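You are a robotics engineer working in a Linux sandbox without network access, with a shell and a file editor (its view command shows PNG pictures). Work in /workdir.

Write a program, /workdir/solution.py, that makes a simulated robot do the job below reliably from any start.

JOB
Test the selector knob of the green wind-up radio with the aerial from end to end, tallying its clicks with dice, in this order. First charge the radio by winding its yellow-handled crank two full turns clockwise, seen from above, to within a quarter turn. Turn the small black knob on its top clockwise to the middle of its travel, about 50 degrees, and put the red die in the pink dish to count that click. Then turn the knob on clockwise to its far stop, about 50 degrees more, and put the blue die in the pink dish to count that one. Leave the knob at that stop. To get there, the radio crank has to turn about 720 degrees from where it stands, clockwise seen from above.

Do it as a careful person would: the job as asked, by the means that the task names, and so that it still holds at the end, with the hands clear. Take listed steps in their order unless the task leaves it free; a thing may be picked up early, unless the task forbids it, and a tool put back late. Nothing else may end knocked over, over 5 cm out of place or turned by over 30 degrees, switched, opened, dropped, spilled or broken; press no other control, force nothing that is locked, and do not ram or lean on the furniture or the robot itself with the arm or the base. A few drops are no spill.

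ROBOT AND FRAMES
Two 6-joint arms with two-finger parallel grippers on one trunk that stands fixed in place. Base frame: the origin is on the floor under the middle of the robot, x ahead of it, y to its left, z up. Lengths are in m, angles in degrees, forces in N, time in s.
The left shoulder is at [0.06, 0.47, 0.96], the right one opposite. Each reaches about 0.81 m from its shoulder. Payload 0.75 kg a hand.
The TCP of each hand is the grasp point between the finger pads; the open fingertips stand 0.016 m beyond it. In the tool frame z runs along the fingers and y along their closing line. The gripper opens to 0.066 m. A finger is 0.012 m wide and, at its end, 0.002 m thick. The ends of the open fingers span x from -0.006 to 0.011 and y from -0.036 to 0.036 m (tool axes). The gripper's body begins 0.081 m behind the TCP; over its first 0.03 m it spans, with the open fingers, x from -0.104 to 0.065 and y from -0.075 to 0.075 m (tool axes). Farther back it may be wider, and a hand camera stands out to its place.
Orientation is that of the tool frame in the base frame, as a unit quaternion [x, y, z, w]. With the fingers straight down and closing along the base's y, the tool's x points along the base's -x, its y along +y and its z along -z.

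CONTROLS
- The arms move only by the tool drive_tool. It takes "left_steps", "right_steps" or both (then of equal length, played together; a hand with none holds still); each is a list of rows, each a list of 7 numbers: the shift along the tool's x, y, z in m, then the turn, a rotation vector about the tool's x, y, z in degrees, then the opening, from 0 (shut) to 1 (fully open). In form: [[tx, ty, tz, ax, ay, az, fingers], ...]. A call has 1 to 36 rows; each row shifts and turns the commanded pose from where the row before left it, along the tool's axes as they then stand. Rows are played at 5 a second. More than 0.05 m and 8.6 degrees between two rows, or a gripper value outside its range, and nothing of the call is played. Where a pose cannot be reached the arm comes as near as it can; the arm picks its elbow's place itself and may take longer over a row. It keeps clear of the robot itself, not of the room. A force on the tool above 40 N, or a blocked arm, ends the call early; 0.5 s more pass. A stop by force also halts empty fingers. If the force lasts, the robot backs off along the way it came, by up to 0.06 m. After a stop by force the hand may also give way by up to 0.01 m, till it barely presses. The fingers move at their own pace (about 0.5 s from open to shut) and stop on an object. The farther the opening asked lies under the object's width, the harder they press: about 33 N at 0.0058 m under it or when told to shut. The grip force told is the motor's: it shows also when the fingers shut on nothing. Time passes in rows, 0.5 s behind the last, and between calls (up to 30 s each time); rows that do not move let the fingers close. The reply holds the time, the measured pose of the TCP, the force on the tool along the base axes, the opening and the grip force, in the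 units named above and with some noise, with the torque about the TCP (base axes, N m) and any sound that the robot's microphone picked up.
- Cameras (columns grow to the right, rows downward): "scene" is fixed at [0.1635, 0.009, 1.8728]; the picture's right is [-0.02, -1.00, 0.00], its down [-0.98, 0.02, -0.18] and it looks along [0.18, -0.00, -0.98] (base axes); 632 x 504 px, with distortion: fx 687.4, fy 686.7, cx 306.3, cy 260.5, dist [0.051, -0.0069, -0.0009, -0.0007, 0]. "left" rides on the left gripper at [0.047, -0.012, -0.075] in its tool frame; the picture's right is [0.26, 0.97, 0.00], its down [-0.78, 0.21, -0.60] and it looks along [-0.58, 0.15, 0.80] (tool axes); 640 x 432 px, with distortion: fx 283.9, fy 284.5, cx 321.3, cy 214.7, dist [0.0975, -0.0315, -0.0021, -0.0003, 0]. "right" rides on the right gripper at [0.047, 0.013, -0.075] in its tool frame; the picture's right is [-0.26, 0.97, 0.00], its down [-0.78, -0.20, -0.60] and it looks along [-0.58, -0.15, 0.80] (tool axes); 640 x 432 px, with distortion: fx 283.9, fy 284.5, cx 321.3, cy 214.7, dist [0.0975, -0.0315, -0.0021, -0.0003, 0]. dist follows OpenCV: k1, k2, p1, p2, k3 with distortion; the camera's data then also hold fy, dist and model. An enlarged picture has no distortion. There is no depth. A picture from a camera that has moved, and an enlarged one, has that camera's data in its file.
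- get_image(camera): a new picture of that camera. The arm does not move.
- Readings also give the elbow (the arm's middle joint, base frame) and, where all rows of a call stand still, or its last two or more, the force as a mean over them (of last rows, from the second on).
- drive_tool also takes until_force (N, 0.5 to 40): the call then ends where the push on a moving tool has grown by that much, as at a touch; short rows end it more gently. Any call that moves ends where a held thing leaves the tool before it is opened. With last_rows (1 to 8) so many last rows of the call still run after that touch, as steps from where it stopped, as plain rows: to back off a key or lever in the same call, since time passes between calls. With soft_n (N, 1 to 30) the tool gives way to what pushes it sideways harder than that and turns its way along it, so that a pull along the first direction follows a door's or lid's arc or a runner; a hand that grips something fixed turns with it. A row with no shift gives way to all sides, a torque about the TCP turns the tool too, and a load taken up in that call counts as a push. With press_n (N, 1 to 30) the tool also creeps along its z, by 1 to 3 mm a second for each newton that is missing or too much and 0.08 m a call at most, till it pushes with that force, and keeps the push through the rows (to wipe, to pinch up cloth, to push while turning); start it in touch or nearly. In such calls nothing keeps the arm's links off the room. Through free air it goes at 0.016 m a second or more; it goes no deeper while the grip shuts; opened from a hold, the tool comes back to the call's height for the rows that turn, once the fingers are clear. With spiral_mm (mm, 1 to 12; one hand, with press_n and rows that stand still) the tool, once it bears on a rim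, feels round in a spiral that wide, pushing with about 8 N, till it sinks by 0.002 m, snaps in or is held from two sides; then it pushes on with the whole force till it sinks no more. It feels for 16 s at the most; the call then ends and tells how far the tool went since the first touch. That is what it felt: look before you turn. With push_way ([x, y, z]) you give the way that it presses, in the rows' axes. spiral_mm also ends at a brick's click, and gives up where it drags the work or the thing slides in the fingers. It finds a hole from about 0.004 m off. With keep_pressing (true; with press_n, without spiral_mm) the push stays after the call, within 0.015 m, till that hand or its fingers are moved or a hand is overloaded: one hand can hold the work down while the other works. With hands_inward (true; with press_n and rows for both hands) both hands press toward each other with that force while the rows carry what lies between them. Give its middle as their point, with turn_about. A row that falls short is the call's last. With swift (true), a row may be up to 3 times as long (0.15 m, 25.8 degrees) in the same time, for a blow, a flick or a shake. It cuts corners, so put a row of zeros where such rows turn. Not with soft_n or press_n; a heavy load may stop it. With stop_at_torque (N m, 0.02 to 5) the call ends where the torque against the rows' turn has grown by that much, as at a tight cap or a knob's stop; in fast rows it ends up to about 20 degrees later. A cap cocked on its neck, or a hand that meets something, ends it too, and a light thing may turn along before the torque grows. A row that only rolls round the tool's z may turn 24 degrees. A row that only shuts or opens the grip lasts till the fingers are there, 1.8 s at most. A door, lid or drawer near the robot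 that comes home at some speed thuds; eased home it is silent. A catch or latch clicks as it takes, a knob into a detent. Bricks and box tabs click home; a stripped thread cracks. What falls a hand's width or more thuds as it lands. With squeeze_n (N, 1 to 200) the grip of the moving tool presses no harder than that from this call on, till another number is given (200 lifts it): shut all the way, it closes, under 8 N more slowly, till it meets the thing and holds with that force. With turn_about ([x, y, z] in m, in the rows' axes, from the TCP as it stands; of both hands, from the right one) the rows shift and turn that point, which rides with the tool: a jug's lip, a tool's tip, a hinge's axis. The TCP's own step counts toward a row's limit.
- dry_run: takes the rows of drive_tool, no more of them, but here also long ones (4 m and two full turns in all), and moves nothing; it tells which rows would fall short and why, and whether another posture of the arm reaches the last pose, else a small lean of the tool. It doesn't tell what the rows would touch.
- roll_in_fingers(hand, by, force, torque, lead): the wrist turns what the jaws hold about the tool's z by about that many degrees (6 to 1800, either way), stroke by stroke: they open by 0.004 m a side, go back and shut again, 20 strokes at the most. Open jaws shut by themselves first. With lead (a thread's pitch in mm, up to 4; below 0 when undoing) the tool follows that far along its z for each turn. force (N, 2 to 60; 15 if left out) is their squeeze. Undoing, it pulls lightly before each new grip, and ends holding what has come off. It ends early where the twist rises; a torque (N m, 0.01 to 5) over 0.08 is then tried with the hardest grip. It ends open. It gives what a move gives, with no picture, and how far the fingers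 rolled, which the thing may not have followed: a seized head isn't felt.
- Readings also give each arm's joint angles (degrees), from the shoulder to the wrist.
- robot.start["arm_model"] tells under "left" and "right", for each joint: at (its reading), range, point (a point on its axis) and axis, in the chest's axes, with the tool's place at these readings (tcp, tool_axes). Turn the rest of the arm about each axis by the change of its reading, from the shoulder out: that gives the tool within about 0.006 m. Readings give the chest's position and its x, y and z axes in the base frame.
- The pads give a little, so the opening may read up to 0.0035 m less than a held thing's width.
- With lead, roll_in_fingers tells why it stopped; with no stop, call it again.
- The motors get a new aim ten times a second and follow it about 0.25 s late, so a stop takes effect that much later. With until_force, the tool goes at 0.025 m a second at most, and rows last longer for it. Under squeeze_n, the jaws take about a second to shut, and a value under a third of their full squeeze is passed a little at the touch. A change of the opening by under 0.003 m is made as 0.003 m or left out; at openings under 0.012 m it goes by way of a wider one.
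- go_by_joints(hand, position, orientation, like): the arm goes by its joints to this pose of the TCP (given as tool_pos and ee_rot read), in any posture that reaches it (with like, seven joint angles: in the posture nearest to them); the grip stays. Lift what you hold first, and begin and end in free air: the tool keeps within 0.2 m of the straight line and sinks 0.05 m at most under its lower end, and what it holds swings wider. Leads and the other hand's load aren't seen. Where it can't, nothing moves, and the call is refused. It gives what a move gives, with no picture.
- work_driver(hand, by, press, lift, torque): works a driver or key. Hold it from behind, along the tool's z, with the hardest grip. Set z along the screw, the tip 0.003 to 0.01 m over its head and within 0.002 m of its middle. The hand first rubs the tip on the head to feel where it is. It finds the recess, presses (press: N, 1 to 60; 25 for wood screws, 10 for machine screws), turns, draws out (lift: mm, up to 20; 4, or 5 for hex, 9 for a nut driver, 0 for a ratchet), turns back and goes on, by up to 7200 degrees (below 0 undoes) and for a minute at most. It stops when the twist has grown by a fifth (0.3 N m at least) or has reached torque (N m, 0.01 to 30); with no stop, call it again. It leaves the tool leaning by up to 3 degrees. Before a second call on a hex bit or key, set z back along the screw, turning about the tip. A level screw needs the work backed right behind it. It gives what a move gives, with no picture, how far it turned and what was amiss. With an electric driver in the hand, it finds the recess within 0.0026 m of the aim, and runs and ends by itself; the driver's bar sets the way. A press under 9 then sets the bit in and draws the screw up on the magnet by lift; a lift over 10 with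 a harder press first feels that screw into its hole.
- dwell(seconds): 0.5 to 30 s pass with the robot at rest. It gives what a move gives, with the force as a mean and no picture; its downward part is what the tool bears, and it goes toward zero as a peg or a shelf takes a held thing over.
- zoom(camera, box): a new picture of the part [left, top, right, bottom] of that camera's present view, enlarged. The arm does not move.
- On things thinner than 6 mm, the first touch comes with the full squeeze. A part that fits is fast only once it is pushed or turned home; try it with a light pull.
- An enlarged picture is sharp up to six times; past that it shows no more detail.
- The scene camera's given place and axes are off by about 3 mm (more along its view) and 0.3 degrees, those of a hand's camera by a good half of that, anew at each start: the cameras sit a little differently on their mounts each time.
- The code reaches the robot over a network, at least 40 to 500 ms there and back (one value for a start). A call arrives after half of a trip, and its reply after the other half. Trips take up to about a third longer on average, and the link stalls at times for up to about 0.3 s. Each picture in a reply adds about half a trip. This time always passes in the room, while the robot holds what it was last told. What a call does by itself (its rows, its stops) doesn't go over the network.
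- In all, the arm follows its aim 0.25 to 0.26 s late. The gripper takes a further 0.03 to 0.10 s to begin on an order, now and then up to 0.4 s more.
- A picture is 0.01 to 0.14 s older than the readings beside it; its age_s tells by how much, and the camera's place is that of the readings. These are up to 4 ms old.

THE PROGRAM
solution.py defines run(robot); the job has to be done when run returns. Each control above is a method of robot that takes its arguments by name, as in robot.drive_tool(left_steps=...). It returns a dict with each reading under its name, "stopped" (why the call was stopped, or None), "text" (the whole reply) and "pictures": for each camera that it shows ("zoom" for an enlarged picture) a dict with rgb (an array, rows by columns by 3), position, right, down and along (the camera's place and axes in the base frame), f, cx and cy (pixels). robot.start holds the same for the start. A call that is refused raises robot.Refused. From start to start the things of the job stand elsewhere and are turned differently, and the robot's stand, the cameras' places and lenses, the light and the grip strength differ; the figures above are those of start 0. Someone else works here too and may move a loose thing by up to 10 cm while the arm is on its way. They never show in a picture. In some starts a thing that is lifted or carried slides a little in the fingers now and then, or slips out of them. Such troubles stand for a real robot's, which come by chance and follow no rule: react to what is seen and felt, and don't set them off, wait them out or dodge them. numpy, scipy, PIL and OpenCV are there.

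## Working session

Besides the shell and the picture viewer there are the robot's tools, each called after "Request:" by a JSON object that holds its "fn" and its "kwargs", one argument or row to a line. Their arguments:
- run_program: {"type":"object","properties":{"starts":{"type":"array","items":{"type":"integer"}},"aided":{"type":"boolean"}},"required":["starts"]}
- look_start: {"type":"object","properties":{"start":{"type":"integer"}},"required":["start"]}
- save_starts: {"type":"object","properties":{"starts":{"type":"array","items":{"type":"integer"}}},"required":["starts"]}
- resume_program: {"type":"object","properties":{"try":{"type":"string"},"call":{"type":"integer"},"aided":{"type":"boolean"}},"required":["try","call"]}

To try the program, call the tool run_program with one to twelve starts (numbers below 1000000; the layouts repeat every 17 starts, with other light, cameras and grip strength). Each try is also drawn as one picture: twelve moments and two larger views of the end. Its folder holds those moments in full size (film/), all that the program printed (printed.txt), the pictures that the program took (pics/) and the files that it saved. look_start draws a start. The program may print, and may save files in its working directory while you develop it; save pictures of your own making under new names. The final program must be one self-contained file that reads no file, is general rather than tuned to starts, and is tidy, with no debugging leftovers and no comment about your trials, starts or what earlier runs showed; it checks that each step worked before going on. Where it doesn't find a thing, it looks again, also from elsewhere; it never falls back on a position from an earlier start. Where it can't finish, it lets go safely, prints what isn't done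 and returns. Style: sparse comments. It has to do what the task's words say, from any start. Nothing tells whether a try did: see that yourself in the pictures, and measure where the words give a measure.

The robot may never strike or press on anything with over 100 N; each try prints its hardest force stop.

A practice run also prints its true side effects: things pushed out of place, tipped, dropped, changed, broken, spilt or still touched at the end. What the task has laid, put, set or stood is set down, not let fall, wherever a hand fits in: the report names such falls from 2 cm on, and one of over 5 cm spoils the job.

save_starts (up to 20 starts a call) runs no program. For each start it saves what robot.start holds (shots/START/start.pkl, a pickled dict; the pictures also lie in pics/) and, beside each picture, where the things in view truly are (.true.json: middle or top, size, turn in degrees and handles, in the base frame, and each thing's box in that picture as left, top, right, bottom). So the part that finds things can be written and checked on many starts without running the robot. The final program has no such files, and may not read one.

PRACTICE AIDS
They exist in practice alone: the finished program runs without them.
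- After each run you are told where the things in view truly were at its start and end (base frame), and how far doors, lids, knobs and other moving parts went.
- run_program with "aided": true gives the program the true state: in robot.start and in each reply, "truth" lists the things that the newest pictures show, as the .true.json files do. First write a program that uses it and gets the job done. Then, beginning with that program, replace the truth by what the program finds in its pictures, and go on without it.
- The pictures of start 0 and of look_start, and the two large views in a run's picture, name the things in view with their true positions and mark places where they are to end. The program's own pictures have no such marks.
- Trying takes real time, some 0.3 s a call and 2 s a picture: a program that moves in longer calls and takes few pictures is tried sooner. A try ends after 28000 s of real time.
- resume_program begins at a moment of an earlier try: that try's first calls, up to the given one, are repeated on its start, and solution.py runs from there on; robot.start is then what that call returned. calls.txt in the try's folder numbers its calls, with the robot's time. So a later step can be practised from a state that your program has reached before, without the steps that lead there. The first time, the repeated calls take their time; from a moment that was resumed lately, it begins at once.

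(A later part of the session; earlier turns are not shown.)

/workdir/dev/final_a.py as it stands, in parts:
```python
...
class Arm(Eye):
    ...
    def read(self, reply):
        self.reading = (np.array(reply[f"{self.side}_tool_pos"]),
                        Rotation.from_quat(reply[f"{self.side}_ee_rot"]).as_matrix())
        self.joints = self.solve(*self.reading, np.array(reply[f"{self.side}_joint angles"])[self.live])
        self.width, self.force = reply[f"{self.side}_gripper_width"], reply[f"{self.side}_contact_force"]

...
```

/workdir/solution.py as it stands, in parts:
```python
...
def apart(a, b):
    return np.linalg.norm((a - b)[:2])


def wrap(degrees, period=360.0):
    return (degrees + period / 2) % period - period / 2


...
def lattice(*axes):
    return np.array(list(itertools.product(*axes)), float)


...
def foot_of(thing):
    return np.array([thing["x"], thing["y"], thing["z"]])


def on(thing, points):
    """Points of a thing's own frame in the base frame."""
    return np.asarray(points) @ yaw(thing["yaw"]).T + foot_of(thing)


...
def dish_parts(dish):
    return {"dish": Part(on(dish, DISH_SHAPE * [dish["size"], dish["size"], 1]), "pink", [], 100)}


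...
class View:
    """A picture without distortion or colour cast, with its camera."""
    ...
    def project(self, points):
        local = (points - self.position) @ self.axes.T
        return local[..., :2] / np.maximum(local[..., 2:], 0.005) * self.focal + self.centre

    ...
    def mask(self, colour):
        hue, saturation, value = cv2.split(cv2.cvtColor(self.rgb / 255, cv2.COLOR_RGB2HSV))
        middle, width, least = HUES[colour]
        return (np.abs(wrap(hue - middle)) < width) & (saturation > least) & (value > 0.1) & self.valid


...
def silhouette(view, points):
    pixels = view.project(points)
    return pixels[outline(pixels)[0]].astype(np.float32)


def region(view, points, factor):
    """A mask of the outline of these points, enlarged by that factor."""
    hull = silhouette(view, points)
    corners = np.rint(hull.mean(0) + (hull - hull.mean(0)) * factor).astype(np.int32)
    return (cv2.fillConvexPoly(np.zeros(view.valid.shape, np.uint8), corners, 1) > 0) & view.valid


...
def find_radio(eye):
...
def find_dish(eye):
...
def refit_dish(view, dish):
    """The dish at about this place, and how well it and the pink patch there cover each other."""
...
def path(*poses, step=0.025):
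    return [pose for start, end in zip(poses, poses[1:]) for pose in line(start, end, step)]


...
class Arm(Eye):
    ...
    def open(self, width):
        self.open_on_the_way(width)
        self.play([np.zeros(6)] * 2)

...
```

```bash
cd /workdir && sed -n 991,1453p solution.py
```

```text
def pick_plans(arm, die, obstacles):
    for side, pitch, opening in itertools.product(range(4), range(0, 41, 8), (0.04, 0.03)):
        azimuth = die["yaw"] + 90 * side
        pose = at_die(die, azimuth, pitch)
        cost = strain(arm, way_in(pose) + [raised(pose, CARRY)], opening, obstacles, 0.012)
        yield cost + ((pitch - 16) / 30) ** 2 + 40 * (0.04 - opening), azimuth, pitch, opening


def in_dish(dish, spot, azimuth, pitch):
    return holding(on(dish, spot + (DISH_FLOOR + DIE / 2) * UP), tool_axes(azimuth, pitch))


def over_dish(dish, azimuth, pitch):
    """The carrying pose from which the camera sees three of the dish's sides."""
    return raised(in_dish(dish, -0.032 * yaw(azimuth - dish["yaw"])[:, 0], azimuth, pitch), CARRY)


def place_plans(arm, dish, obstacles, taken):
    """Ways to set a die on a free spot of the dish's floor; the first one leaves room for the second."""
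    plans, steps = [], np.linspace(-0.0255, 0.0255, 7)
    for spot in lattice(steps, steps, (0,)):
        room = min((apart(on(dish, spot), foot_of(die)) for die in taken), default=np.inf)
        for swing, pitch in itertools.product(range(-40, 41, 20), range(0, 41, 8)) if room > 0.026 else ():
            azimuth = arm.azimuth_to(foot_of(dish)) + swing
            pose = in_dish(dish, spot, azimuth, pitch)
            poses = [over_dish(dish, azimuth, pitch), pose, raised(pose, 0.02), raised(pose, CARRY),
                     backed(raised(pose, CARRY), 0.06)]
            cost = strain(arm, poses, RELEASE_OPENING, obstacles, 0.012) + (swing / 60) ** 2
            plans.append((cost + 3 * max(1 - (room - 0.026) / 0.012, 0), spot, azimuth, pitch))
    plans = ranked(plans)
    if taken:
        return plans
    return [(cost + next((other[0] for other in plans if apart(other[1], spot) > 0.037), 20), spot, *rest)
            for cost, spot, *rest in plans]


def held_at(plans, held_pitch):
    """Those plans for a die that was taken at that pitch, and so lands tilted at any other."""
    return [(cost + ((pitch - held_pitch) / 10) ** 2, spot, azimuth, pitch)
            for cost, spot, azimuth, pitch in plans if abs(pitch - held_pitch) < 25]


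def carry_plans(arm, start, end, obstacles):
    """Low ways from one pose to another, straight or bent round what stands between."""
    for dx, dy in itertools.product((0, -0.05, -0.1, -0.15), (0, -0.06, 0.06)):
        middle = (start[0] + end[0]) / 2 + (dx, dy, 0), turn(turn_of(end[1] @ start[1].T) / 2) @ start[1]
        poses = path(start, middle, end, step=0.015)
        load = min(np.linalg.norm(obstacles.known - pose[0] - pose[1] @ PAD, axis=1).min() for pose in poses)
        cost = strain(arm, poses, DIE, obstacles, 0.02) + 10 * max(1 - load / 0.025, 0) ** 2
        yield cost + 8 * np.hypot(dx, dy), middle

# ---------------------------------------------------------------- the job

WINDING = 720.0
HOLD_FORCE, CRANK_WEIGHT = 20.0, 6.0
SEARCH_POINTS = [(0.42, 0.10), (0.48, -0.10), (0.28, 0.08), (0.55, 0.10), (0.32, -0.12), (0.38, 0.27), (0.52, -0.26),
                 (0.36, -0.30), (0.55, 0.30)]


def lies_in(dish, foot):
    return np.abs((foot - foot_of(dish)) @ yaw(dish["yaw"]))[:2].max() < DISH[0] / 2 - 0.003


class Job:
    def __init__(self, robot):
        self.robot = robot
        self.scene = Eye(robot, "scene")
        self.left, self.right = self.arms = [Arm(robot, side) for side in ("left", "right")]
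        self.things, self.clutter = {}, np.zeros((0, 3))
        self.crank, self.wound, self.knob = None, 0.0, KNOB_OFF
        # Where dice have been put and where they are seen to lie, in relation to the dish's middle.
        self.put, self.counted = {}, {}
        # Things that a hand's camera did not find where the scene camera showed them.
        self.doubted = set()

    @property
    def radio(self):
        return self.things["radio"]

    @property
    def dish(self):
        return self.things["dish"]

    # Finding

    def park(self, but=None):
        for arm in self.arms:
            if arm is not but:
                arm.park()

    def survey(self, *needed):
        self.park()
        view = self.scene.view()
        before = self.things
        self.things = {name: find(self.scene) for name, find in FINDERS.items() if name not in self.counted}
        for name, thing in self.things.items():
            if thing and before.get(name) and apart(foot_of(thing), foot_of(before[name])) > 0.018:
                self.doubted.discard(name)
                # The arms' offsets were measured on the radio, perhaps after it had been moved.
                for arm in self.arms if name == "radio" else ():
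                    arm.forget_offsets()
        for name in needed:
            if name in self.doubted or not self.things[name]:
                self.things[name] = self.search(name)
        for thing in filter(None, self.things.values()):
            thing["z"] = TABLE
        self.radio["knob"] = self.knob
        self.clutter = find_clutter(view, [self.points(name) for name, thing in self.things.items() if thing])

    def look_down(self, point, distance):
        """Take a picture of this point with the nearer hand, and return its arm."""
        arm = self.left if point[1] > 0 else self.right
        self.park(but=arm)
        arm.look_at(point, arm.azimuth_to(point), 18, distance)
        return arm

    def search(self, name):
        """Look over the table with the hands' cameras, and once more straight at what they find."""
        self.doubted.discard(name)
        seen = [foot_of(self.things[name])[:2]] if self.things[name] else []
        for x, y in seen + SEARCH_POINTS:
            thing = thing_at((x, y, TABLE))
            for _ in range(2):
                thing = thing and FINDERS[name](self.look_down(foot_of(thing) + 0.03 * UP, 0.33))
            if thing:
                self.park()
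                return thing
        raise Failure(f"the {name}{' die' if name in DICE else ''} is not in sight")

    def points(self, name, touching=None):
        thing = self.things[name]
        return radio_points(thing, touching) if name == "radio" else (
            dish_points(thing) if name == "dish" else die_points(thing))

    def dice_in_dish(self):
        return [thing_at(foot_of(self.dish) + place, yaw=0.0) for place in self.counted.values()] if self.dish else []

    def obstacles(self, touching=None, also=()):
        points = [self.points(name, touching) for name, thing in self.things.items() if thing and name != touching]
        points += [die_points(die) for die in self.dice_in_dish()]
        return Obstacles(np.vstack([TRUNK_EDGE, *points, *also]), self.clutter)

    def accept_radio(self, arm, radio, offsets, seen):
        correction = np.linalg.norm(arm.forward(arm.joints + offsets)[0] - arm.reading[0])
        if not seen or correction > 0.032 or np.abs(offsets / OFFSET_SPREAD).max() > 3.5:
            arm.calibrated = False
            self.doubted.add("radio")
            raise Failure("the radio is not seen where it was")
        self.things["radio"], arm.offsets, arm.calibrated = radio, offsets, True

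    def look_at_radio(self, arm, azimuth, point=0.06 * UP):
        """A view of the whole radio, which also calibrates the arm."""
        view = arm.look_at(on(self.radio, point), azimuth, 33, 0.28)
        spread = dict(x=0.003, y=0.003, z=0.002, yaw=1.5, crank=4, knob=4)
        fits = [arm.align(view, radio_parts, self.radio, spread, (0.02, 0.012, 0.007, 0.004, 0.002),
                          3 if arm.calibrated else 1, (waist, 0, 0, 0, wrist, 0))
                for waist, wrist in itertools.product(*(((0,), (0,)) if arm.calibrated else ((0, -2, 2), (0, -4, 4))))]
        radio, support, offsets = max(fits, key=lambda f: 2 * f[1]["body"] + f[1]["handle"] + f[1]["blade"])
        self.accept_radio(arm, radio, offsets, support["body"] > 0.5 and max(support["handle"], support["disc"]) > 0.5)

    def sight_radio(self, arm, part):
        """A near view, which sets the hand right against that part."""
        view, guesses = arm.view(), and_beside(self.radio, 0.008)
        spread = dict(x=0.003, y=0.003, z=0.001, yaw=2, **(dict(crank=10) if part == "handle" else dict(knob=2)))
        if part == "handle":
            guesses.insert(1, dict(self.radio, crank=crank_angle(view, self.radio) or self.radio["crank"]))
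        fits = (arm.align(view, radio_parts, guess, spread, (0.012, 0.007, 0.004, 0.002), 4) for guess in guesses)
        radio, support, offsets = first_good(fits, lambda result: result[1][part], 0.72)
        self.accept_radio(arm, radio, offsets, support[part] > 0.6)

    def approach(self, arm, goal, part):
        """Go in along the fingers to goal(), a pose on the radio, looking on the way."""
        arm.move(backed(goal(), 0.1), backed(goal(), 0.03))
        self.sight_radio(arm, part)
        arm.settle(backed(goal(), 0.02), 0.004, 2)
        arm.settle(goal(), 0.002, 2)

    # Winding

    def still_to_wind(self):
        if self.crank is not None:
            self.wound += wrap(self.crank - self.radio["crank"])
        self.crank = self.radio["crank"]
        return WINDING - self.wound

    def plan_hold(self):
        plans = []
        for cost, *hold in ranked(hold_plans(self.left, self.radio, self.obstacles("top")))[:24:3]:
            obstacles = self.obstacles("crank", [hand_points(pressing(self.radio, *hold), HOLD_OPENING)])
            strokes = [least_cost(stroke_plans(self.right, dict(self.radio, crank=a), obstacles))
                       for a in (0, 90, 150)]
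            plans.append((cost + max(strokes), *hold))
        return cheapest(plans, "hold the radio")

    def hold_radio(self):
        arm, (spot, azimuth, pitch) = self.left, self.plan_hold()

        def above(height=0.01):
            return raised(pressing(self.radio, spot, azimuth, pitch), height)

        self.look_at_radio(arm, self.radio["yaw"] + azimuth)
        arm.open_on_the_way(HOLD_OPENING)
        self.approach(arm, above, "blade")
        self.sight_radio(arm, "blade")
        arm.settle(above(0.002), 0.002, 3)
        for part in (0.35, 0.7, 1.0):
            arm.exert(-part * HOLD_FORCE * UP)
            if arm.off(above(0)) > 0.014:
                raise Failure("the fingers slid on the radio's top")
        if arm.force[2] < 0.35 * HOLD_FORCE:
            raise Failure("the radio is not held down")

    def stroke(self, sweep, side, pitch, lean):
        """Twist the crank by its bar, which does not shove the radio as a push on the handle does."""
        arm, opening, width = self.right, CRANK_OPENINGS[side % 2], (BAR_WIDTH, BAR_LENGTH)[side % 2]

        def at(turned=0.0):
            return at_crank(self.radio, self.radio["crank"] - turned, side, pitch, lean)

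        arm.open_on_the_way(opening)
        arm.move(raised(at(), OVER_CRANK))
        self.sight_radio(arm, "handle")
        arm.settle(raised(at(), OVER_CRANK - 0.005), 0.006, 2)
        arm.move(raised(at(), 0.01), step=0.015)
        arm.settle(at(), 0.002, 3)
        arm.grip(40, width - 0.004, width + 0.008, "the crank")
        poses = [at(turned) for turned in np.linspace(0, sweep, int(sweep / 6) + 2)]
        arm.follow(poses, [-min(i / 3, 1) * CRANK_WEIGHT * UP for i in range(1, len(poses) + 1)])
        self.things["radio"] = dict(self.radio, crank=self.radio["crank"] - sweep + 4)
        arm.relax()
        arm.open(opening)
        arm.move(raised(arm.pose, OVER_CRANK), step=0.015)
        self.sight_radio(arm, "handle")

    def wind(self):
        self.survey("radio")
        if self.still_to_wind() < 25:
            return
        self.hold_radio()
        arm, before = self.right, self.radio
        self.look_at_radio(arm, arm.azimuth_to(foot_of(self.radio)) + 15)
        for _ in range(20):
            rest = self.still_to_wind()
            if rest < 15:
                return self.let_go()
            if apart(foot_of(self.radio), foot_of(before)) > 0.02 or abs(self.radio["yaw"] - before["yaw"]) > 10:
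                raise Failure("the radio slid from under the hand that holds it")
            obstacles = self.obstacles("crank", [hand_points(self.left.pose, HOLD_OPENING)])
            sweep, *grip = cheapest(stroke_plans(arm, self.radio, obstacles, arm.pose), "the crank")
            self.stroke(min(sweep, rest + 4), *grip)
        raise Failure("the crank does not follow the hand")

    # The knob

    def read_knob(self, arm):
        self.look_at_radio(arm, arm.azimuth_to(on(self.radio, KNOB)), KNOB * [0.7, 0.7, 1.1])
        view = arm.closeup(on(self.radio, KNOB + 0.01 * UP), 0.03)
        radio, _ = fit(view, radio_parts, self.radio, dict(x=0.002, y=0.002, z=0.001), (0.003, 0.002))
        radio, support = fit(view, radio_parts, dict(radio, knob=knob_angle(view, radio)),
                             dict(x=0.001, y=0.001, z=0.001, knob=8), (0.002, 0.0015, 0.001))
        if support["blade"] < 0.55:
            raise Failure("the knob cannot be made out")
        self.things["radio"], self.knob = radio, radio["knob"]
        return self.knob

    def twist_knob(self, arm, end):
        _, side, pitch, lean = cheapest(knob_plans(arm, self.radio, end, self.obstacles("knob")), "the knob")
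        opening = KNOB_OPENINGS[side % 2]

        def at(angle=None):
            return at_knob(self.radio, self.radio["knob"] if angle is None else angle, side, pitch, lean)

        arm.open_on_the_way(opening)
        self.approach(arm, at, "blade")
        self.sight_radio(arm, "blade")
        arm.settle(at(), 0.0018)
        arm.grip(20, BLADE[1] / 2, BLADE[0] + 0.005, "the knob")
        angles = np.linspace(self.radio["knob"], end, int(abs(self.radio["knob"] - end) / 3) + 3)[1:]
        for part in np.array_split(angles, 2):
            arm.follow([at(a) for a in part], [-2 * UP] * len(part))
        arm.relax()
        arm.open(opening)
        self.knob = self.radio["knob"] = max(end, KNOB_OFF - 2 * CLICK)
        arm.move(backed(arm.pose, 0.04), step=0.01)

    def turn_knob(self, clicks):
        """To the middle with one click; with two, until it has been pressed against its stop."""
        self.survey("radio")
        target, to_stop = KNOB_OFF - clicks * CLICK, clicks == 2
        obstacles = self.obstacles("knob")
        arm = cheapest((p for a in self.arms for p in knob_plans(a, self.radio, target - 5, obstacles)), "the knob")[0]
        for twists in range(4):
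            miss = self.read_knob(arm) - target
            if abs(miss) < 6 and (twists or not to_stop):
                return
            self.twist_knob(arm, target - (8 if to_stop else 2 * np.sign(miss)))
        raise Failure("the knob does not follow the hand")

    # The dice

    def plan_pick(self, colour):
        obstacles, plans = self.obstacles(colour), []
        for arm in self.arms:
            places = place_plans(arm, self.dish, obstacles, self.dice_in_dish())
            plans += [(cost + least_cost(held_at(places, pitch)), arm, azimuth, pitch, opening)
                      for cost, azimuth, pitch, opening in pick_plans(arm, self.things[colour], obstacles)]
        return cheapest(plans, f"take the {colour} die to the dish")

    def sight_die(self, arm, colour, within):
        expected = foot_of(self.things[colour])
        feet = sorted(die_patches(arm.view(), colour), key=lambda foot: apart(foot, expected))
        for foot in [foot for foot in feet if apart(foot, expected) < within][:1] + [expected]:
            die, support = fit_die(arm, foot, colour)
            if support:
                self.things[colour] = die
                return
        self.doubted.add(colour)
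        raise Failure(f"the {colour} die is not seen where it was")

    def pick(self, arm, colour, azimuth, pitch, opening):
        def grasp():
            return at_die(self.things[colour], azimuth, pitch)

        arm.open_on_the_way(opening)
        arm.travel(backed(grasp(), 0.085))
        self.sight_die(arm, colour, 0.025)
        arm.move(backed(grasp(), 0.05), backed(grasp(), 0.025))
        self.sight_die(arm, colour, 0.015)
        arm.settle(backed(grasp(), 0.02), 0.003, 2)
        arm.settle(grasp(), 0.0015)
        arm.grip(20, 0.013, 0.021, f"the {colour} die")
        position, axes = arm.pose
        arm.held = (on(self.things[colour], 1.15 * DIE_SHAPE) - position) @ axes

    def carry(self, arm, *poses):
        if arm.width > 0.012:
            arm.move(*poses, step=0.015)
        if arm.width <= 0.012:
            raise Failure("the die slipped out")

    def sight_dish(self, arm):
        """Set the dish's place right from above it, and tell how far off it was."""
        fits = (refit_dish(arm.whole, guess) for guess in and_beside(self.dish, 0.035))
        dish, overlap = first_good(fits, lambda result: result[1], 0.92)
        if overlap < 0.85:
            self.scene.view()
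            self.things["dish"] = find_dish(self.scene) or find_dish(arm) or self.dish
            return np.inf
        self.things["dish"], shift = dish, apart(foot_of(dish), foot_of(self.dish))
        return shift

    def deliver(self, arm, colour, held_pitch):
        self.carry(arm, raised(arm.pose, CARRY))
        for _ in range(5):
            obstacles = self.obstacles(colour)
            places = place_plans(arm, self.dish, obstacles, self.dice_in_dish())
            spot, azimuth, pitch = cheapest(held_at(places, held_pitch), "the dish")
            over = over_dish(self.dish, azimuth, pitch)
            self.carry(arm, *cheapest(carry_plans(arm, arm.pose, over, obstacles), "the dish"), over)
            arm.view()
            if self.sight_dish(arm) < 0.012:
                break
        else:
            self.doubted.add("dish")
            raise Failure("the dish is not seen where it was")
        down = in_dish(self.dish, spot, azimuth, pitch)
        self.carry(arm, raised(down, CARRY))
        arm.settle(raised(down, CARRY - 0.008), 0.003, 2)
        self.carry(arm, raised(down, 0.01))
        arm.follow(line(arm.pose, raised(down, -0.002), 0.004), itertools.repeat(-1.5 * UP))
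        arm.relax()
        arm.open(RELEASE_OPENING)
        self.put[colour] = yaw(self.dish["yaw"]) @ spot
        arm.move(raised(down, CARRY), backed(raised(down, CARRY), 0.07), step=0.012)

    def note_in_dish(self, colour, foot):
        """Where a die was put is known more exactly than where it is seen, if the two agree."""
        seen = (foot - foot_of(self.dish)) * [1, 1, 0]
        put = self.put.get(colour, seen)
        self.counted[colour] = (put if apart(put, seen) < 0.012 else seen) + DISH_FLOOR * UP

    def check_dish(self):
        arm = self.look_down(foot_of(self.dish), 0.27)
        if self.sight_dish(arm) > 0.04:
            raise Failure("the dish is not seen where it was")
        self.counted = {}
        for colour in DICE:
            for foot in die_patches(arm.whole, colour, self.dish["z"] + DISH_FLOOR):
                if lies_in(self.dish, foot) and fit_die(arm, foot, colour)[1]:
                    self.note_in_dish(colour, foot)
                    break

    def count(self, colour):
        if colour in self.put and colour not in self.counted:
            self.survey("radio", "dish")
            self.check_dish()
        if colour in self.counted:
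            return
        self.survey("radio", "dish", *(die for die in DICE if die not in self.counted))
        if lies_in(self.dish, foot_of(self.things[colour])):
            return self.note_in_dish(colour, foot_of(self.things[colour]))
        arm, azimuth, pitch, opening = self.plan_pick(colour)
        if not arm.calibrated:
            self.look_at_radio(arm, arm.azimuth_to(foot_of(self.radio)))
        self.pick(arm, colour, azimuth, pitch, opening)
        taken_at = arm.pose
        try:
            self.deliver(arm, colour, pitch)
        except Failure:
            arm.move(raised(arm.pose, max(taken_at[0][2] + CARRY - arm.pose[0][2], 0)))
            if arm.held is not None:
                self.carry(arm, raised(taken_at, CARRY))
                self.carry(arm, taken_at)
            raise
        self.check_dish()
        if colour not in self.counted:
            raise Failure(f"the {colour} die is not seen in the dish")

    # Ending a step

    def let_go(self):
        for arm in reversed(self.arms):
            if arm.pose[0][2] < CRUISE - 0.1:
                arm.relax()
                if arm.opening == 0:
                    arm.open(arm.width + 0.016)
                arm.move(raised(arm.pose, OVER_CRANK), step=0.012)
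            arm.park()

    def attempt(self, step, *arguments, tries=5):
        """Each step looks at how things stand and does what is left, so it can be begun again."""
        for left in reversed(range(tries)):
            try:
                return step(*arguments)
            except (Failure, self.robot.Refused) as failure:
                for arm in self.arms:
                    arm.aim_known = False
                for _ in range(3):
                    with suppress(Failure, self.robot.Refused):
                        self.let_go()
                        break
                if not left:
                    raise Failure(failure) from failure


def run(robot):
    job = Job(robot)
    steps = [("wind the crank two turns", job.wind),
             ("turn the knob to the middle", job.turn_knob, 1),
             ("put the red die in the dish", job.count, "red"),
             ("turn the knob to its far stop", job.turn_knob, 2),
             ("put the blue die in the dish", job.count, "blue"),
             ("see that the red die is still in the dish", job.count, "red"),
             ("take the hands clear", job.park)]
    for number, (_, step, *arguments) in enumerate(steps):
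        try:
            job.attempt(step, *arguments)
        except Failure as failure:
            print(f"Stopped, as {failure}. Not done: " + "; ".join(name for name, *_ in steps[number:]) + ".")
            return
    print("Done.")
```

```bash
cd /workdir && export OMP_NUM_THREADS=1 OPENBLAS_NUM_THREADS=1
for d in runs/025_start* runs/026_start*; do echo "$d same=$(cmp -s $d/solution.py solution.py && echo y || echo n) calls=$(wc -l < $d/calls.txt) go_by_joints_at=$(grep go_by_joints $d/calls.txt | awk '{printf "%s ", $1}') printed=$(tr '\n' '|' < $d/printed.txt)"; done
ls runs/026_start1017/pics | grep png | tr '\n' ' '; echo; cat runs/026_start1017/pics/$(ls runs/026_start1017/pics | grep zoom | grep json | tail -1)
```

```text
runs/025_start1003 same=y calls=260 go_by_joints_at=3 5  printed=Done.|
runs/025_start1004 same=y calls=234 go_by_joints_at=2 4  printed=Done.|
runs/025_start1005 same=y calls=272 go_by_joints_at=3 5  printed=Done.|
runs/025_start1006 same=y calls=242 go_by_joints_at=3 6  printed=Done.|
runs/025_start1007 same=y calls=237 go_by_joints_at=3 6  printed=Done.|
runs/025_start1008 same=y calls=263 go_by_joints_at=3 5  printed=Done.|
runs/025_start1009 same=y calls=271 go_by_joints_at=3 4  printed=Done.|
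runs/025_start1010 same=y calls=239 go_by_joints_at=3 6  printed=Done.|
runs/025_start1011 same=y calls=244 go_by_joints_at=3 4  printed=Done.|
runs/026_start1012 same=y calls=242 go_by_joints_at=3 5  printed=Done.|
runs/026_start1013 same=y calls=233 go_by_joints_at=3 4  printed=Done.|
runs/026_start1014 same=y calls=245 go_by_joints_at=3 5  printed=Done.|
runs/026_start1015 same=y calls=237 go_by_joints_at=3 5  printed=Done.|
runs/026_start1016 same=y calls=239 go_by_joints_at=3 5  printed=Done.|
runs/026_start1017 same=y calls=234 go_by_joints_at=3 5  printed=Done.|
runs/026_start1018 same=y calls=232 go_by_joints_at=3 6  printed=Done.|
runs/026_start1019 same=y calls=236 go_by_joints_at=3 6  printed=Done.|
000_left.png 000_right.png 000_scene.png 008_scene.png 009_zoom.png 010_zoom.png 011_zoom.png 012_zoom.png 017_left.png 020_left.png 023_left.png 032_right.png 035_right.png 046_right.png 049_right.png 059_right.png 062_right.png 073_right.png 076_right.png 086_right.png 089_right.png 099_right.png 102_right.png 111_right.png 114_right.png 123_right.png 125_right.png 135_right.png 146_scene.png 147_zoom.png 148_zoom.png 149_zoom.png 150_zoom.png 153_right.png 154_zoom.png 157_right.png 160_right.png 170_right.png 171_zoom.png 174_scene.png 175_zoom.png 176_zoom.png 177_zoom.png 178_zoom.png 181_left.png 182_zoom.png 185_left.png 186_zoom.png 193_left.png 205_left.png 206_zoom.png 210_scene.png 211_zoom.png 212_zoom.png 213_zoom.png 216_right.png 217_zoom.png 219_right.png 223_right.png 232_right.png 233_zoom.png 236_scene.png 237_zoom.png 238_zoom.png 239_zoom.png 242_left.png 243_zoom.png 245_left.png 246_zoom.png 255_left.png 267_left.png 268_zoom.png 269_zoom.png 
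{"position": [0.4014, 0.1404, 0.9788], "right": [0.3975, 0.9067, -0.141], "down": [0.5958, -0.1382, 0.7912], "along": [0.698, -0.3984, -0.5951], "f": 1722.2, "cx": 351.7, "cy": 622.3, "age_s": 0.031}
```

```bash
cd /workdir && export OMP_NUM_THREADS=1 OPENBLAS_NUM_THREADS=1 PYTHONDONTWRITEBYTECODE=1
cat > dev/midknob.py <<'E'
import sys, glob, json, os
sys.path.insert(0, '/workdir')
import numpy as np, cv2
import solution as S
def pic(p):
    d = json.load(open(p[:-4] + '.json')); d['rgb'] = cv2.imread(p)[..., ::-1].copy(); return d
class Stub(S.Eye):
    def __init__(s, whole, zoom): s.whole, s.z = S.View(pic(whole)), zoom
    def closeup(s, *a): s.last = S.View(pic(s.z), s.whole.gains); return s.last
tiles = []
for d in sorted(glob.glob('runs/025_start*') + glob.glob('runs/026_start*')):
    ps = sorted(glob.glob(d + '/pics/*.png'))
    sc = [i for i, p in enumerate(ps) if p.endswith('scene.png') and '/000_' not in p]
    out = []
    for n, i in enumerate(sc):
        e = Stub(ps[i], ps[i + 1]); r = S.find_radio(e)
        out.append(None if r is None else (round(S.KNOB_OFF - r['knob']), round(float(S.wrap(r['yaw'])), 1), round(r['x'], 3), round(r['y'], 3)))
        if n == 2 and r:
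            g = np.linspace(0.03, -0.03, 200)
            pts = S.lattice(g, g, (0.02,)) + S.KNOB
            uv = e.last.project(S.on(r, pts)).reshape(200, 200, 2).astype(np.float32)
            t = cv2.remap(cv2.imread(ps[i + 1]), uv, None, cv2.INTER_CUBIC)
            cv2.putText(t, d[-4:], (4, 16), 0, 0.55, (255, 255, 255), 1); tiles.append(t)
    twists = [sum(p.endswith('zoom.png') and not ps[k - 1].endswith(('zoom.png', 'scene.png')) for k, p in enumerate(ps) if sc[a] < k < sc[a + 1]) - 1 for a in (1, 3)]
    shift = np.hypot(out[-1][2] - out[0][2], out[-1][3] - out[0][3])
    print(d[-4:], 'knob at surveys', [o and o[0] for o in out], 'twists', twists, 'radio turned %.1f shifted %.0f mm' % (out[-1][1] - out[0][1], 1000 * shift))
tiles += [np.zeros_like(tiles[0])] * (-len(tiles) % 6)
cv2.imwrite('dev/midknob.png', np.vstack([np.hstack(tiles[i:i + 6]) for i in range(0, len(tiles), 6)]))
E
python3 dev/midknob.py; md5sum solution.py
```

```text
1003 knob at surveys [-1, -1, 49, 49, 100] twists [1, 1] radio turned -1.0 shifted 3 mm
1004 knob at surveys [2, 2, 55, 55, 100] twists [1, 1] radio turned -4.3 shifted 5 mm
1005 knob at surveys [-2, -2, 45, 45, 98] twists [1, 1] radio turned -3.5 shifted 9 mm
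1006 knob at surveys [-3, -3, 48, 49, 98] twists [1, 1] radio turned -7.9 shifted 9 mm
1007 knob at surveys [1, 0, 53, 53, 101] twists [1, 1] radio turned -0.2 shifted 4 mm
1008 knob at surveys [0, 0, 53, 54, 102] twists [1, 1] radio turned -2.2 shifted 9 mm
1009 knob at surveys [2, 3, 56, 56, 104] twists [1, 1] radio turned -6.7 shifted 14 mm
1010 knob at surveys [0, 0, 51, 51, 98] twists [1, 1] radio turned -4.8 shifted 13 mm
1011 knob at surveys [3, 2, 55, 55, 101] twists [1, 1] radio turned -4.2 shifted 10 mm
1012 knob at surveys [-1, -1, 50, 50, 99] twists [1, 1] radio turned -3.4 shifted 7 mm
1013 knob at surveys [2, 2, 51, 51, 97] twists [1, 1] radio turned -5.7 shifted 13 mm
1014 knob at surveys [3, 3, 55, 55, 102] twists [1, 1] radio turned -6.2 shifted 17 mm
025610509544b6d0c7819eac6a47f85b  solution.pyTraceback (most recent call last):
  File "/workdir/dev/midknob.py", line 25, in <module>
    shift = np.hypot(out[-1][2] - out[0][2], out[-1][3] - out[0][3])
                     ~~~~~~~^^^
TypeError: 'NoneType' object is not subscriptable
```

```bash
cd /workdir && export OMP_NUM_THREADS=1 OPENBLAS_NUM_THREADS=1 PYTHONDONTWRITEBYTECODE=1
ls runs/026_start1015/pics | grep png | tail -24 | tr '\n' ' '; echo
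python3 - <<'E'
s = open('dev/midknob.py').read()
s = s.replace("pic(s.z)", "pic(s.z.pop(0))").replace("Stub(ps[i], ps[i + 1])", "Stub(ps[i], ps[i + 1:])")
s = s.replace("    shift =", "    last = [o for o in out if o][-1]\n    shift =").replace("out[-1]", "last")
open('dev/midknob.py', 'w').write(s)
E
python3 dev/midknob.py | tail -6
```

```text
210_zoom.png 211_zoom.png 212_zoom.png 215_right.png 216_zoom.png 218_right.png 221_right.png 231_right.png 232_zoom.png 235_scene.png 236_zoom.png 237_zoom.png 238_zoom.png 242_left.png 243_zoom.png 245_left.png 246_zoom.png 256_left.png 257_scene.png 258_zoom.png 260_left.png 270_left.png 271_zoom.png 272_zoom.png 
1014 knob at surveys [3, 3, 55, 55, 102] twists [1, 1] radio turned -6.2 shifted 17 mm
1015 knob at surveys [-1, -1, 49, 49, 98, None] twists [1, 1] radio turned -1.3 shifted 5 mm
1016 knob at surveys [0, 0, 53, 53, 101] twists [1, 1] radio turned -3.9 shifted 11 mm
1017 knob at surveys [-2, -2, 49, 49, 99] twists [1, 1] radio turned -7.7 shifted 17 mm
1018 knob at surveys [-1, -1, 50, 49, 98] twists [1, 1] radio turned -3.5 shifted 7 mm
1019 knob at surveys [0, 0, 52, 52, 100] twists [1, 1] radio turned -4.4 shifted 9 mm
```

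View /workdir/dev/midknob.png

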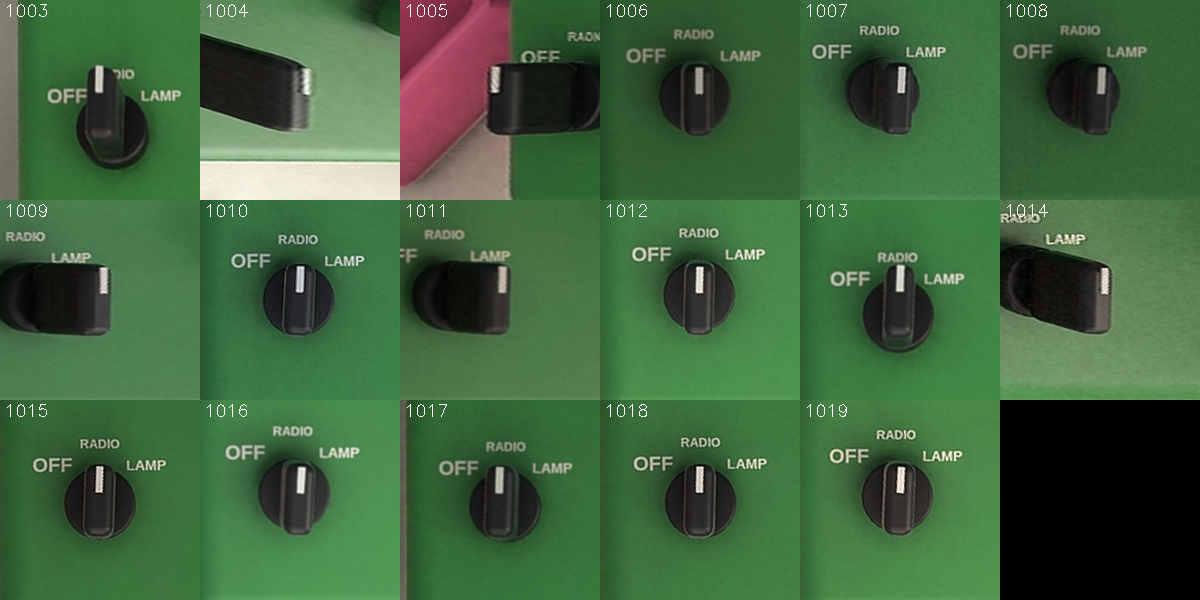

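View /workdir/runs/026_start1015/pics/256_left.png

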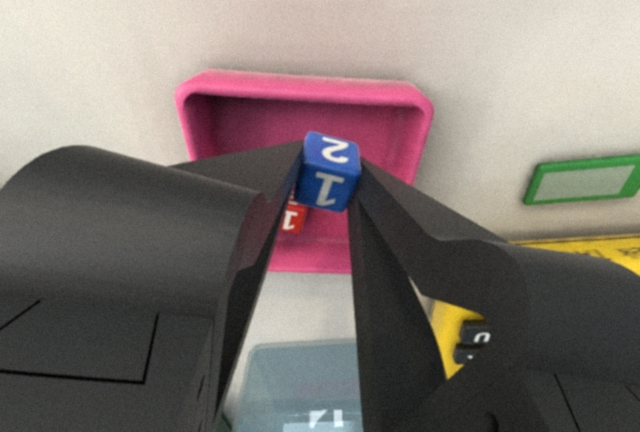

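View /workdir/runs/026_start1015/film.png

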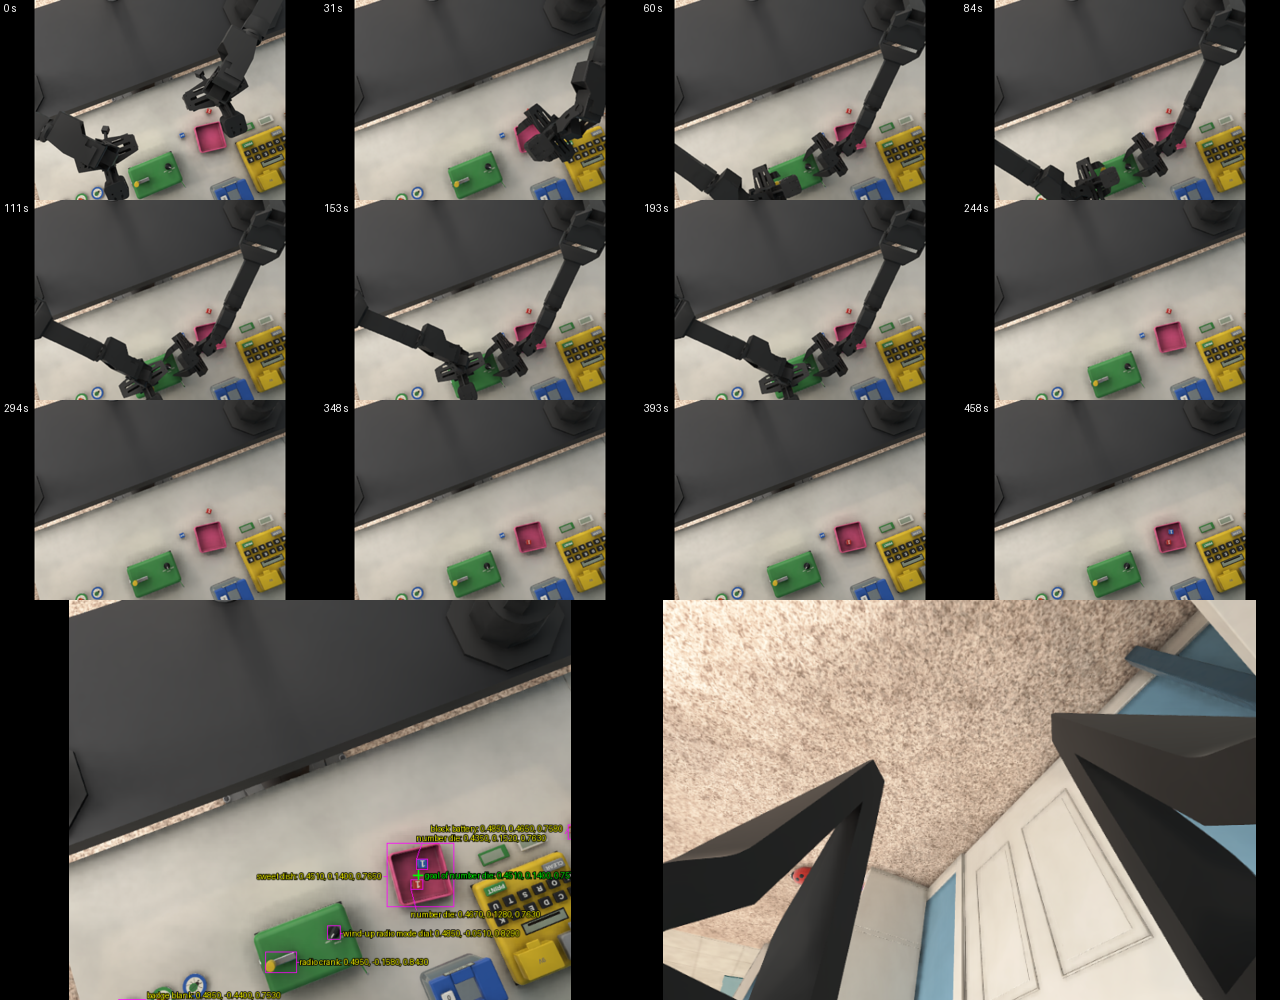

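```bash
cd /workdir && export OMP_NUM_THREADS=1 OPENBLAS_NUM_THREADS=1 PYTHONDONTWRITEBYTECODE=1
cat > dev/dishchk.py <<'E'
import sys, glob, json, os
sys.path.insert(0, '/workdir')
import numpy as np, cv2
import solution as S
def pic(p):
    d = json.load(open(p[:-4] + '.json')); d['rgb'] = cv2.imread(p)[..., ::-1].copy(); return d
class Stub(S.Eye):
    def __init__(s, whole, zoom): s.whole, s.z = S.View(pic(whole)), zoom
    def closeup(s, *a): s.last = S.View(pic(s.z.pop(0)), s.whole.gains); return s.last
def cases():
    for d in sorted(glob.glob('runs/025_start*') + glob.glob('runs/026_start*')):
        ps = sorted(glob.glob(d + '/pics/*.png'))
        sc = [i for i, p in enumerate(ps) if p.endswith('scene.png') and '/000_' not in p and ps[i + 2].endswith('zoom.png')] + [len(ps)]
        for n in (2, 4):
            e = Stub(ps[sc[n]], ps[sc[n] + 1:]); S.find_radio(e); dish = dict(S.find_dish(e), z=S.TABLE)
            for k in range(sc[n], sc[n + 1] - 1):
                if ps[k].endswith(('left.png', 'right.png')) and not ps[k + 1].endswith('zoom.png'):
                    yield ps[k], dish
if __name__ == '__main__':
    import pickle
    cs = list(cases()); pickle.dump(cs, open('dev/dishcases.pkl', 'wb'))
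    res = []
    for p, dish in cs:
        v = S.View(pic(p)); dd, ov = S.refit_dish(v, dish)
        pts = S.dish_parts(dd)['dish'].points
        inside, pink = S.region(v, pts, 1.0), v.mask('pink') & S.region(v, pts, 1.6)
        table = v.rgb.min(2) > np.maximum(0.6 * v.rgb.max(2), 70)
        im = np.clip(v.rgb[..., ::-1], 0, 255).astype(np.uint8).copy()
        im[inside & table] = (0, 255, 255); im[pink & ~inside] = (255, 255, 0)
        cv2.polylines(im, [np.rint(S.silhouette(v, pts)).astype(np.int32)], True, (0, 255, 0), 1)
        cv2.putText(im, '%s %.3f' % (p[14:], ov), (4, 18), 0, 0.6, (0, 0, 255), 2)
        res.append((ov, im)); print(p[5:], '%.3f' % ov, 'pale inside', (inside & table).sum(), 'pink outside', (pink & ~inside).sum(), 'shift %.1f' % (1000 * S.apart(S.foot_of(dd), S.foot_of(dish))))
    t = [im for _, im in sorted(res, key=lambda r: r[0])[:4]]
    cv2.imwrite('dev/dishchk.png', np.vstack([np.hstack(t[:2]), np.hstack(t[2:])]))
E
python3 dev/dishchk.py
```

```text
025_start1003/pics/224_left.png 0.952 pale inside 1980 pink outside 208 shift 7.3
025_start1003/pics/284_left.png 0.916 pale inside 3004 pink outside 148 shift 6.8
025_start1004/pics/196_left.png 0.879 pale inside 3527 pink outside 268 shift 4.1
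025_start1004/pics/258_left.png 0.934 pale inside 2261 pink outside 180 shift 0.5
025_start1005/pics/228_left.png 0.956 pale inside 1376 pink outside 37 shift 6.5
025_start1005/pics/297_left.png 0.950 pale inside 1682 pink outside 64 shift 6.7
025_start1006/pics/200_left.png 0.958 pale inside 1752 pink outside 38 shift 6.7
025_start1006/pics/264_left.png 0.938 pale inside 2061 pink outside 15 shift 6.0
025_start1007/pics/203_left.png 0.960 pale inside 1705 pink outside 41 shift 3.8
025_start1007/pics/261_left.png 0.939 pale inside 2242 pink outside 23 shift 2.5
025_start1008/pics/221_left.png 0.961 pale inside 1612 pink outside 44 shift 8.8
025_start1008/pics/285_left.png 0.963 pale inside 1250 pink outside 89 shift 6.5
025_start1009/pics/224_left.png 0.958 pale inside 1173 pink outside 58 shift 6.4
025_start1009/pics/226_left.png 0.950 pale inside 1713 pink outside 43 shift 6.3
025_start1009/pics/293_left.png 0.941 pale inside 2200 pink outside 71 shift 5.3
025_start1010/pics/197_left.png 0.937 pale inside 2362 pink outside 46 shift 4.3
025_start1010/pics/260_left.png 0.898 pale inside 2843 pink outside 4 shift 4.7
025_start1011/pics/199_left.png 0.960 pale inside 1607 pink outside 73 shift 7.0
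025_start1011/pics/266_left.png 0.931 pale inside 2285 pink outside 24 shift 7.4
026_start1012/pics/195_left.png 0.931 pale inside 2686 pink outside 2 shift 6.2
026_start1012/pics/260_right.png 0.919 pale inside 2724 pink outside 62 shift 8.1
026_start1013/pics/197_left.png 0.960 pale inside 1367 pink outside 33 shift 4.2
026_start1013/pics/256_left.png 0.918 pale inside 2853 pink outside 40 shift 4.5
026_start1014/pics/199_left.png 0.937 pale inside 2221 pink outside 9 shift 7.4
026_start1014/pics/266_left.png 0.920 pale inside 2305 pink outside 26 shift 7.8
026_start1015/pics/194_left.png 0.940 pale inside 2157 pink outside 91 shift 9.0
026_start1015/pics/256_left.png 0.811 pale inside 5090 pink outside 169 shift 7.2
026_start1015/pics/260_left.png 0.913 pale inside 2240 pink outside 157 shift 7.0
026_start1016/pics/194_left.png 0.933 pale inside 2343 pink outside 278 shift 6.8
026_start1016/pics/259_left.png 0.931 pale inside 2447 pink outside 228 shift 15.9
026_start1017/pics/193_left.png 0.954 pale inside 1876 pink outside 75 shift 5.4
026_start1017/pics/255_left.png 0.948 pale inside 1829 pink outside 181 shift 6.3
026_start1018/pics/194_left.png 0.938 pale inside 2126 pink outside 6 shift 6.3
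026_start1018/pics/253_left.png 0.942 pale inside 2042 pink outside 72 shift 5.6
026_start1019/pics/199_left.png 0.934 pale inside 2644 pink outside 20 shift 3.4
026_start1019/pics/259_left.png 0.930 pale inside 2489 pink outside 22 shift 3.5
```

View /workdir/dev/dishchk.png

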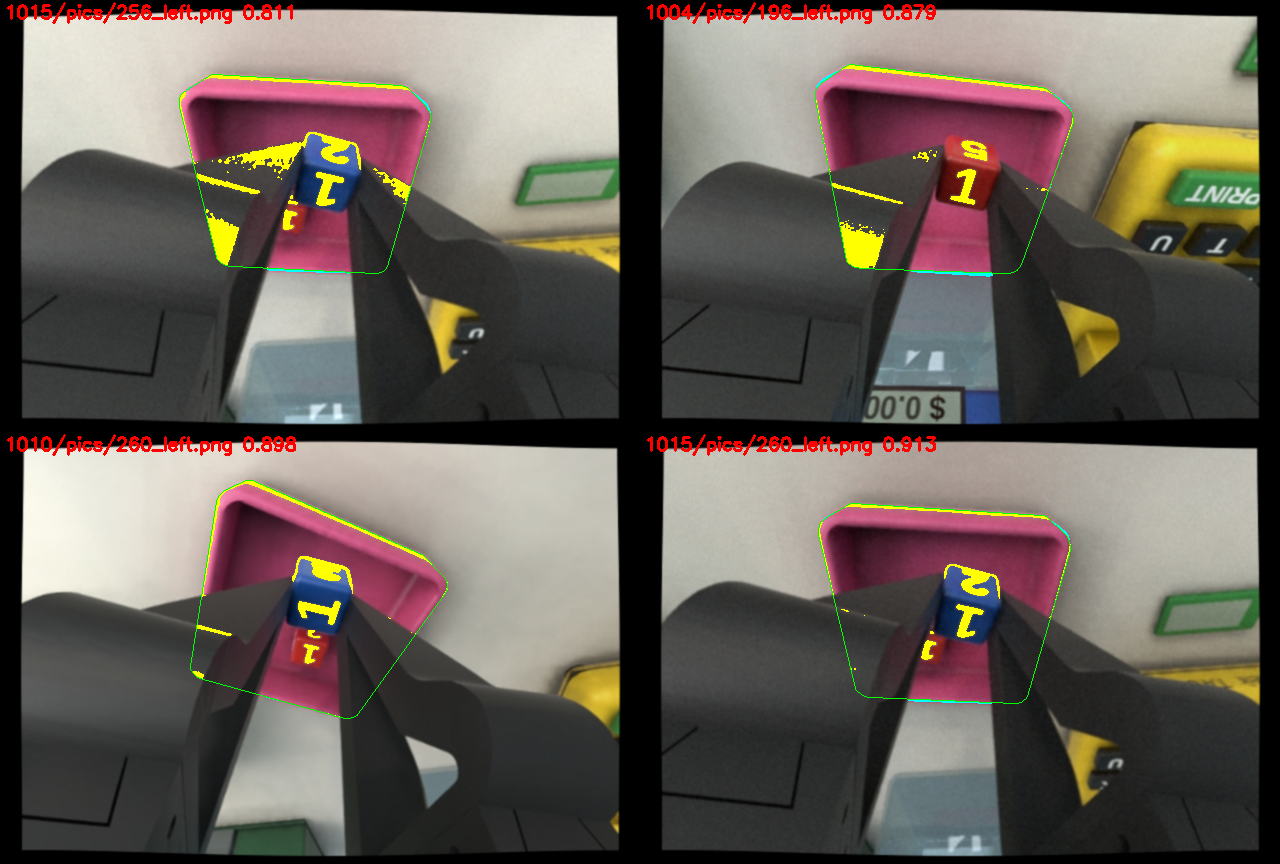

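Request:
{"fn": "save_starts", "kwargs": {
  "starts": [1003,1004,1005,1006,1007,1008,1009,1010,1011,1012,1013,1014,1015,1016,1017,1018,1019]
}}

```text
shots/1003: start.pkl, pics/000_scene.true.json, pics/000_right.true.json, pics/000_left.true.json
shots/1004: start.pkl, pics/000_scene.true.json, pics/000_right.true.json, pics/000_left.true.json
shots/1005: start.pkl, pics/000_scene.true.json, pics/000_right.true.json, pics/000_left.true.json
shots/1006: start.pkl, pics/000_scene.true.json, pics/000_right.true.json, pics/000_left.true.json
shots/1007: start.pkl, pics/000_scene.true.json, pics/000_right.true.json, pics/000_left.true.json
shots/1008: start.pkl, pics/000_scene.true.json, pics/000_right.true.json, pics/000_left.true.json
shots/1009: start.pkl, pics/000_scene.true.json, pics/000_right.true.json, pics/000_left.true.json
shots/1010: start.pkl, pics/000_scene.true.json, pics/000_right.true.json, pics/000_left.true.json
shots/1011: start.pkl, pics/000_scene.true.json, pics/000_right.true.json, pics/000_left.true.json
shots/1012: start.pkl, pics/000_scene.true.json, pics/000_right.true.json, pics/000_left.true.json
shots/1013: start.pkl, pics/000_scene.true.json, pics/000_right.true.json, pics/000_left.true.json
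shots/1014: start.pkl, pics/000_scene.true.json, pics/000_right.true.json, pics/000_left.true.json
shots/1015: start.pkl, pics/000_scene.true.json, pics/000_right.true.json, pics/000_left.true.json
shots/1016: start.pkl, pics/000_scene.true.json, pics/000_right.true.json, pics/000_left.true.json
shots/1017: start.pkl, pics/000_scene.true.json, pics/000_right.true.json, pics/000_left.true.json
shots/1018: start.pkl, pics/000_scene.true.json, pics/000_right.true.json, pics/000_left.true.json
shots/1019: start.pkl, pics/000_scene.true.json, pics/000_right.true.json, pics/000_left.true.json
```

```bash
cd /workdir && cat dev/final.sh dev/build.sh dev/ed.py; ls src; grep -n "table = view" src/*.py; nproc
```

```text
cd /workdir; cat src/*.py | grep -vE '^\s*note\(' > solution.py; python3 -c "import solution"
cd /workdir; cat src/*.py dev/wrap.py > solution.py; python3 -c "import solution"
def sub(f,a,b,n=1):
    s=open(f).read(); assert s.count(a)>=1,(f,a); open(f,'w').write(s.replace(a,b) if n==0 else s.replace(a,b,n))
def between(f,a,b,new):
    s=open(f).read(); i=s.index(a); j=s.index(b,i); open(f,'w').write(s[:i]+new+s[j:])
A,B,C,D,E_,F,G=['/workdir/src/'+n for n in('a_head.py','b_shapes.py','c_fit.py','d_find.py','e_arm.py','f_plan.py','g_job.py')]
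a_head.py
b_shapes.py
c_fit.py
d_find.py
e_arm.py
f_plan.py
g_job.py
src/d_find.py:140:    table = view.rgb.min(2) > np.maximum(0.6 * view.rgb.max(2), 70)
2
```

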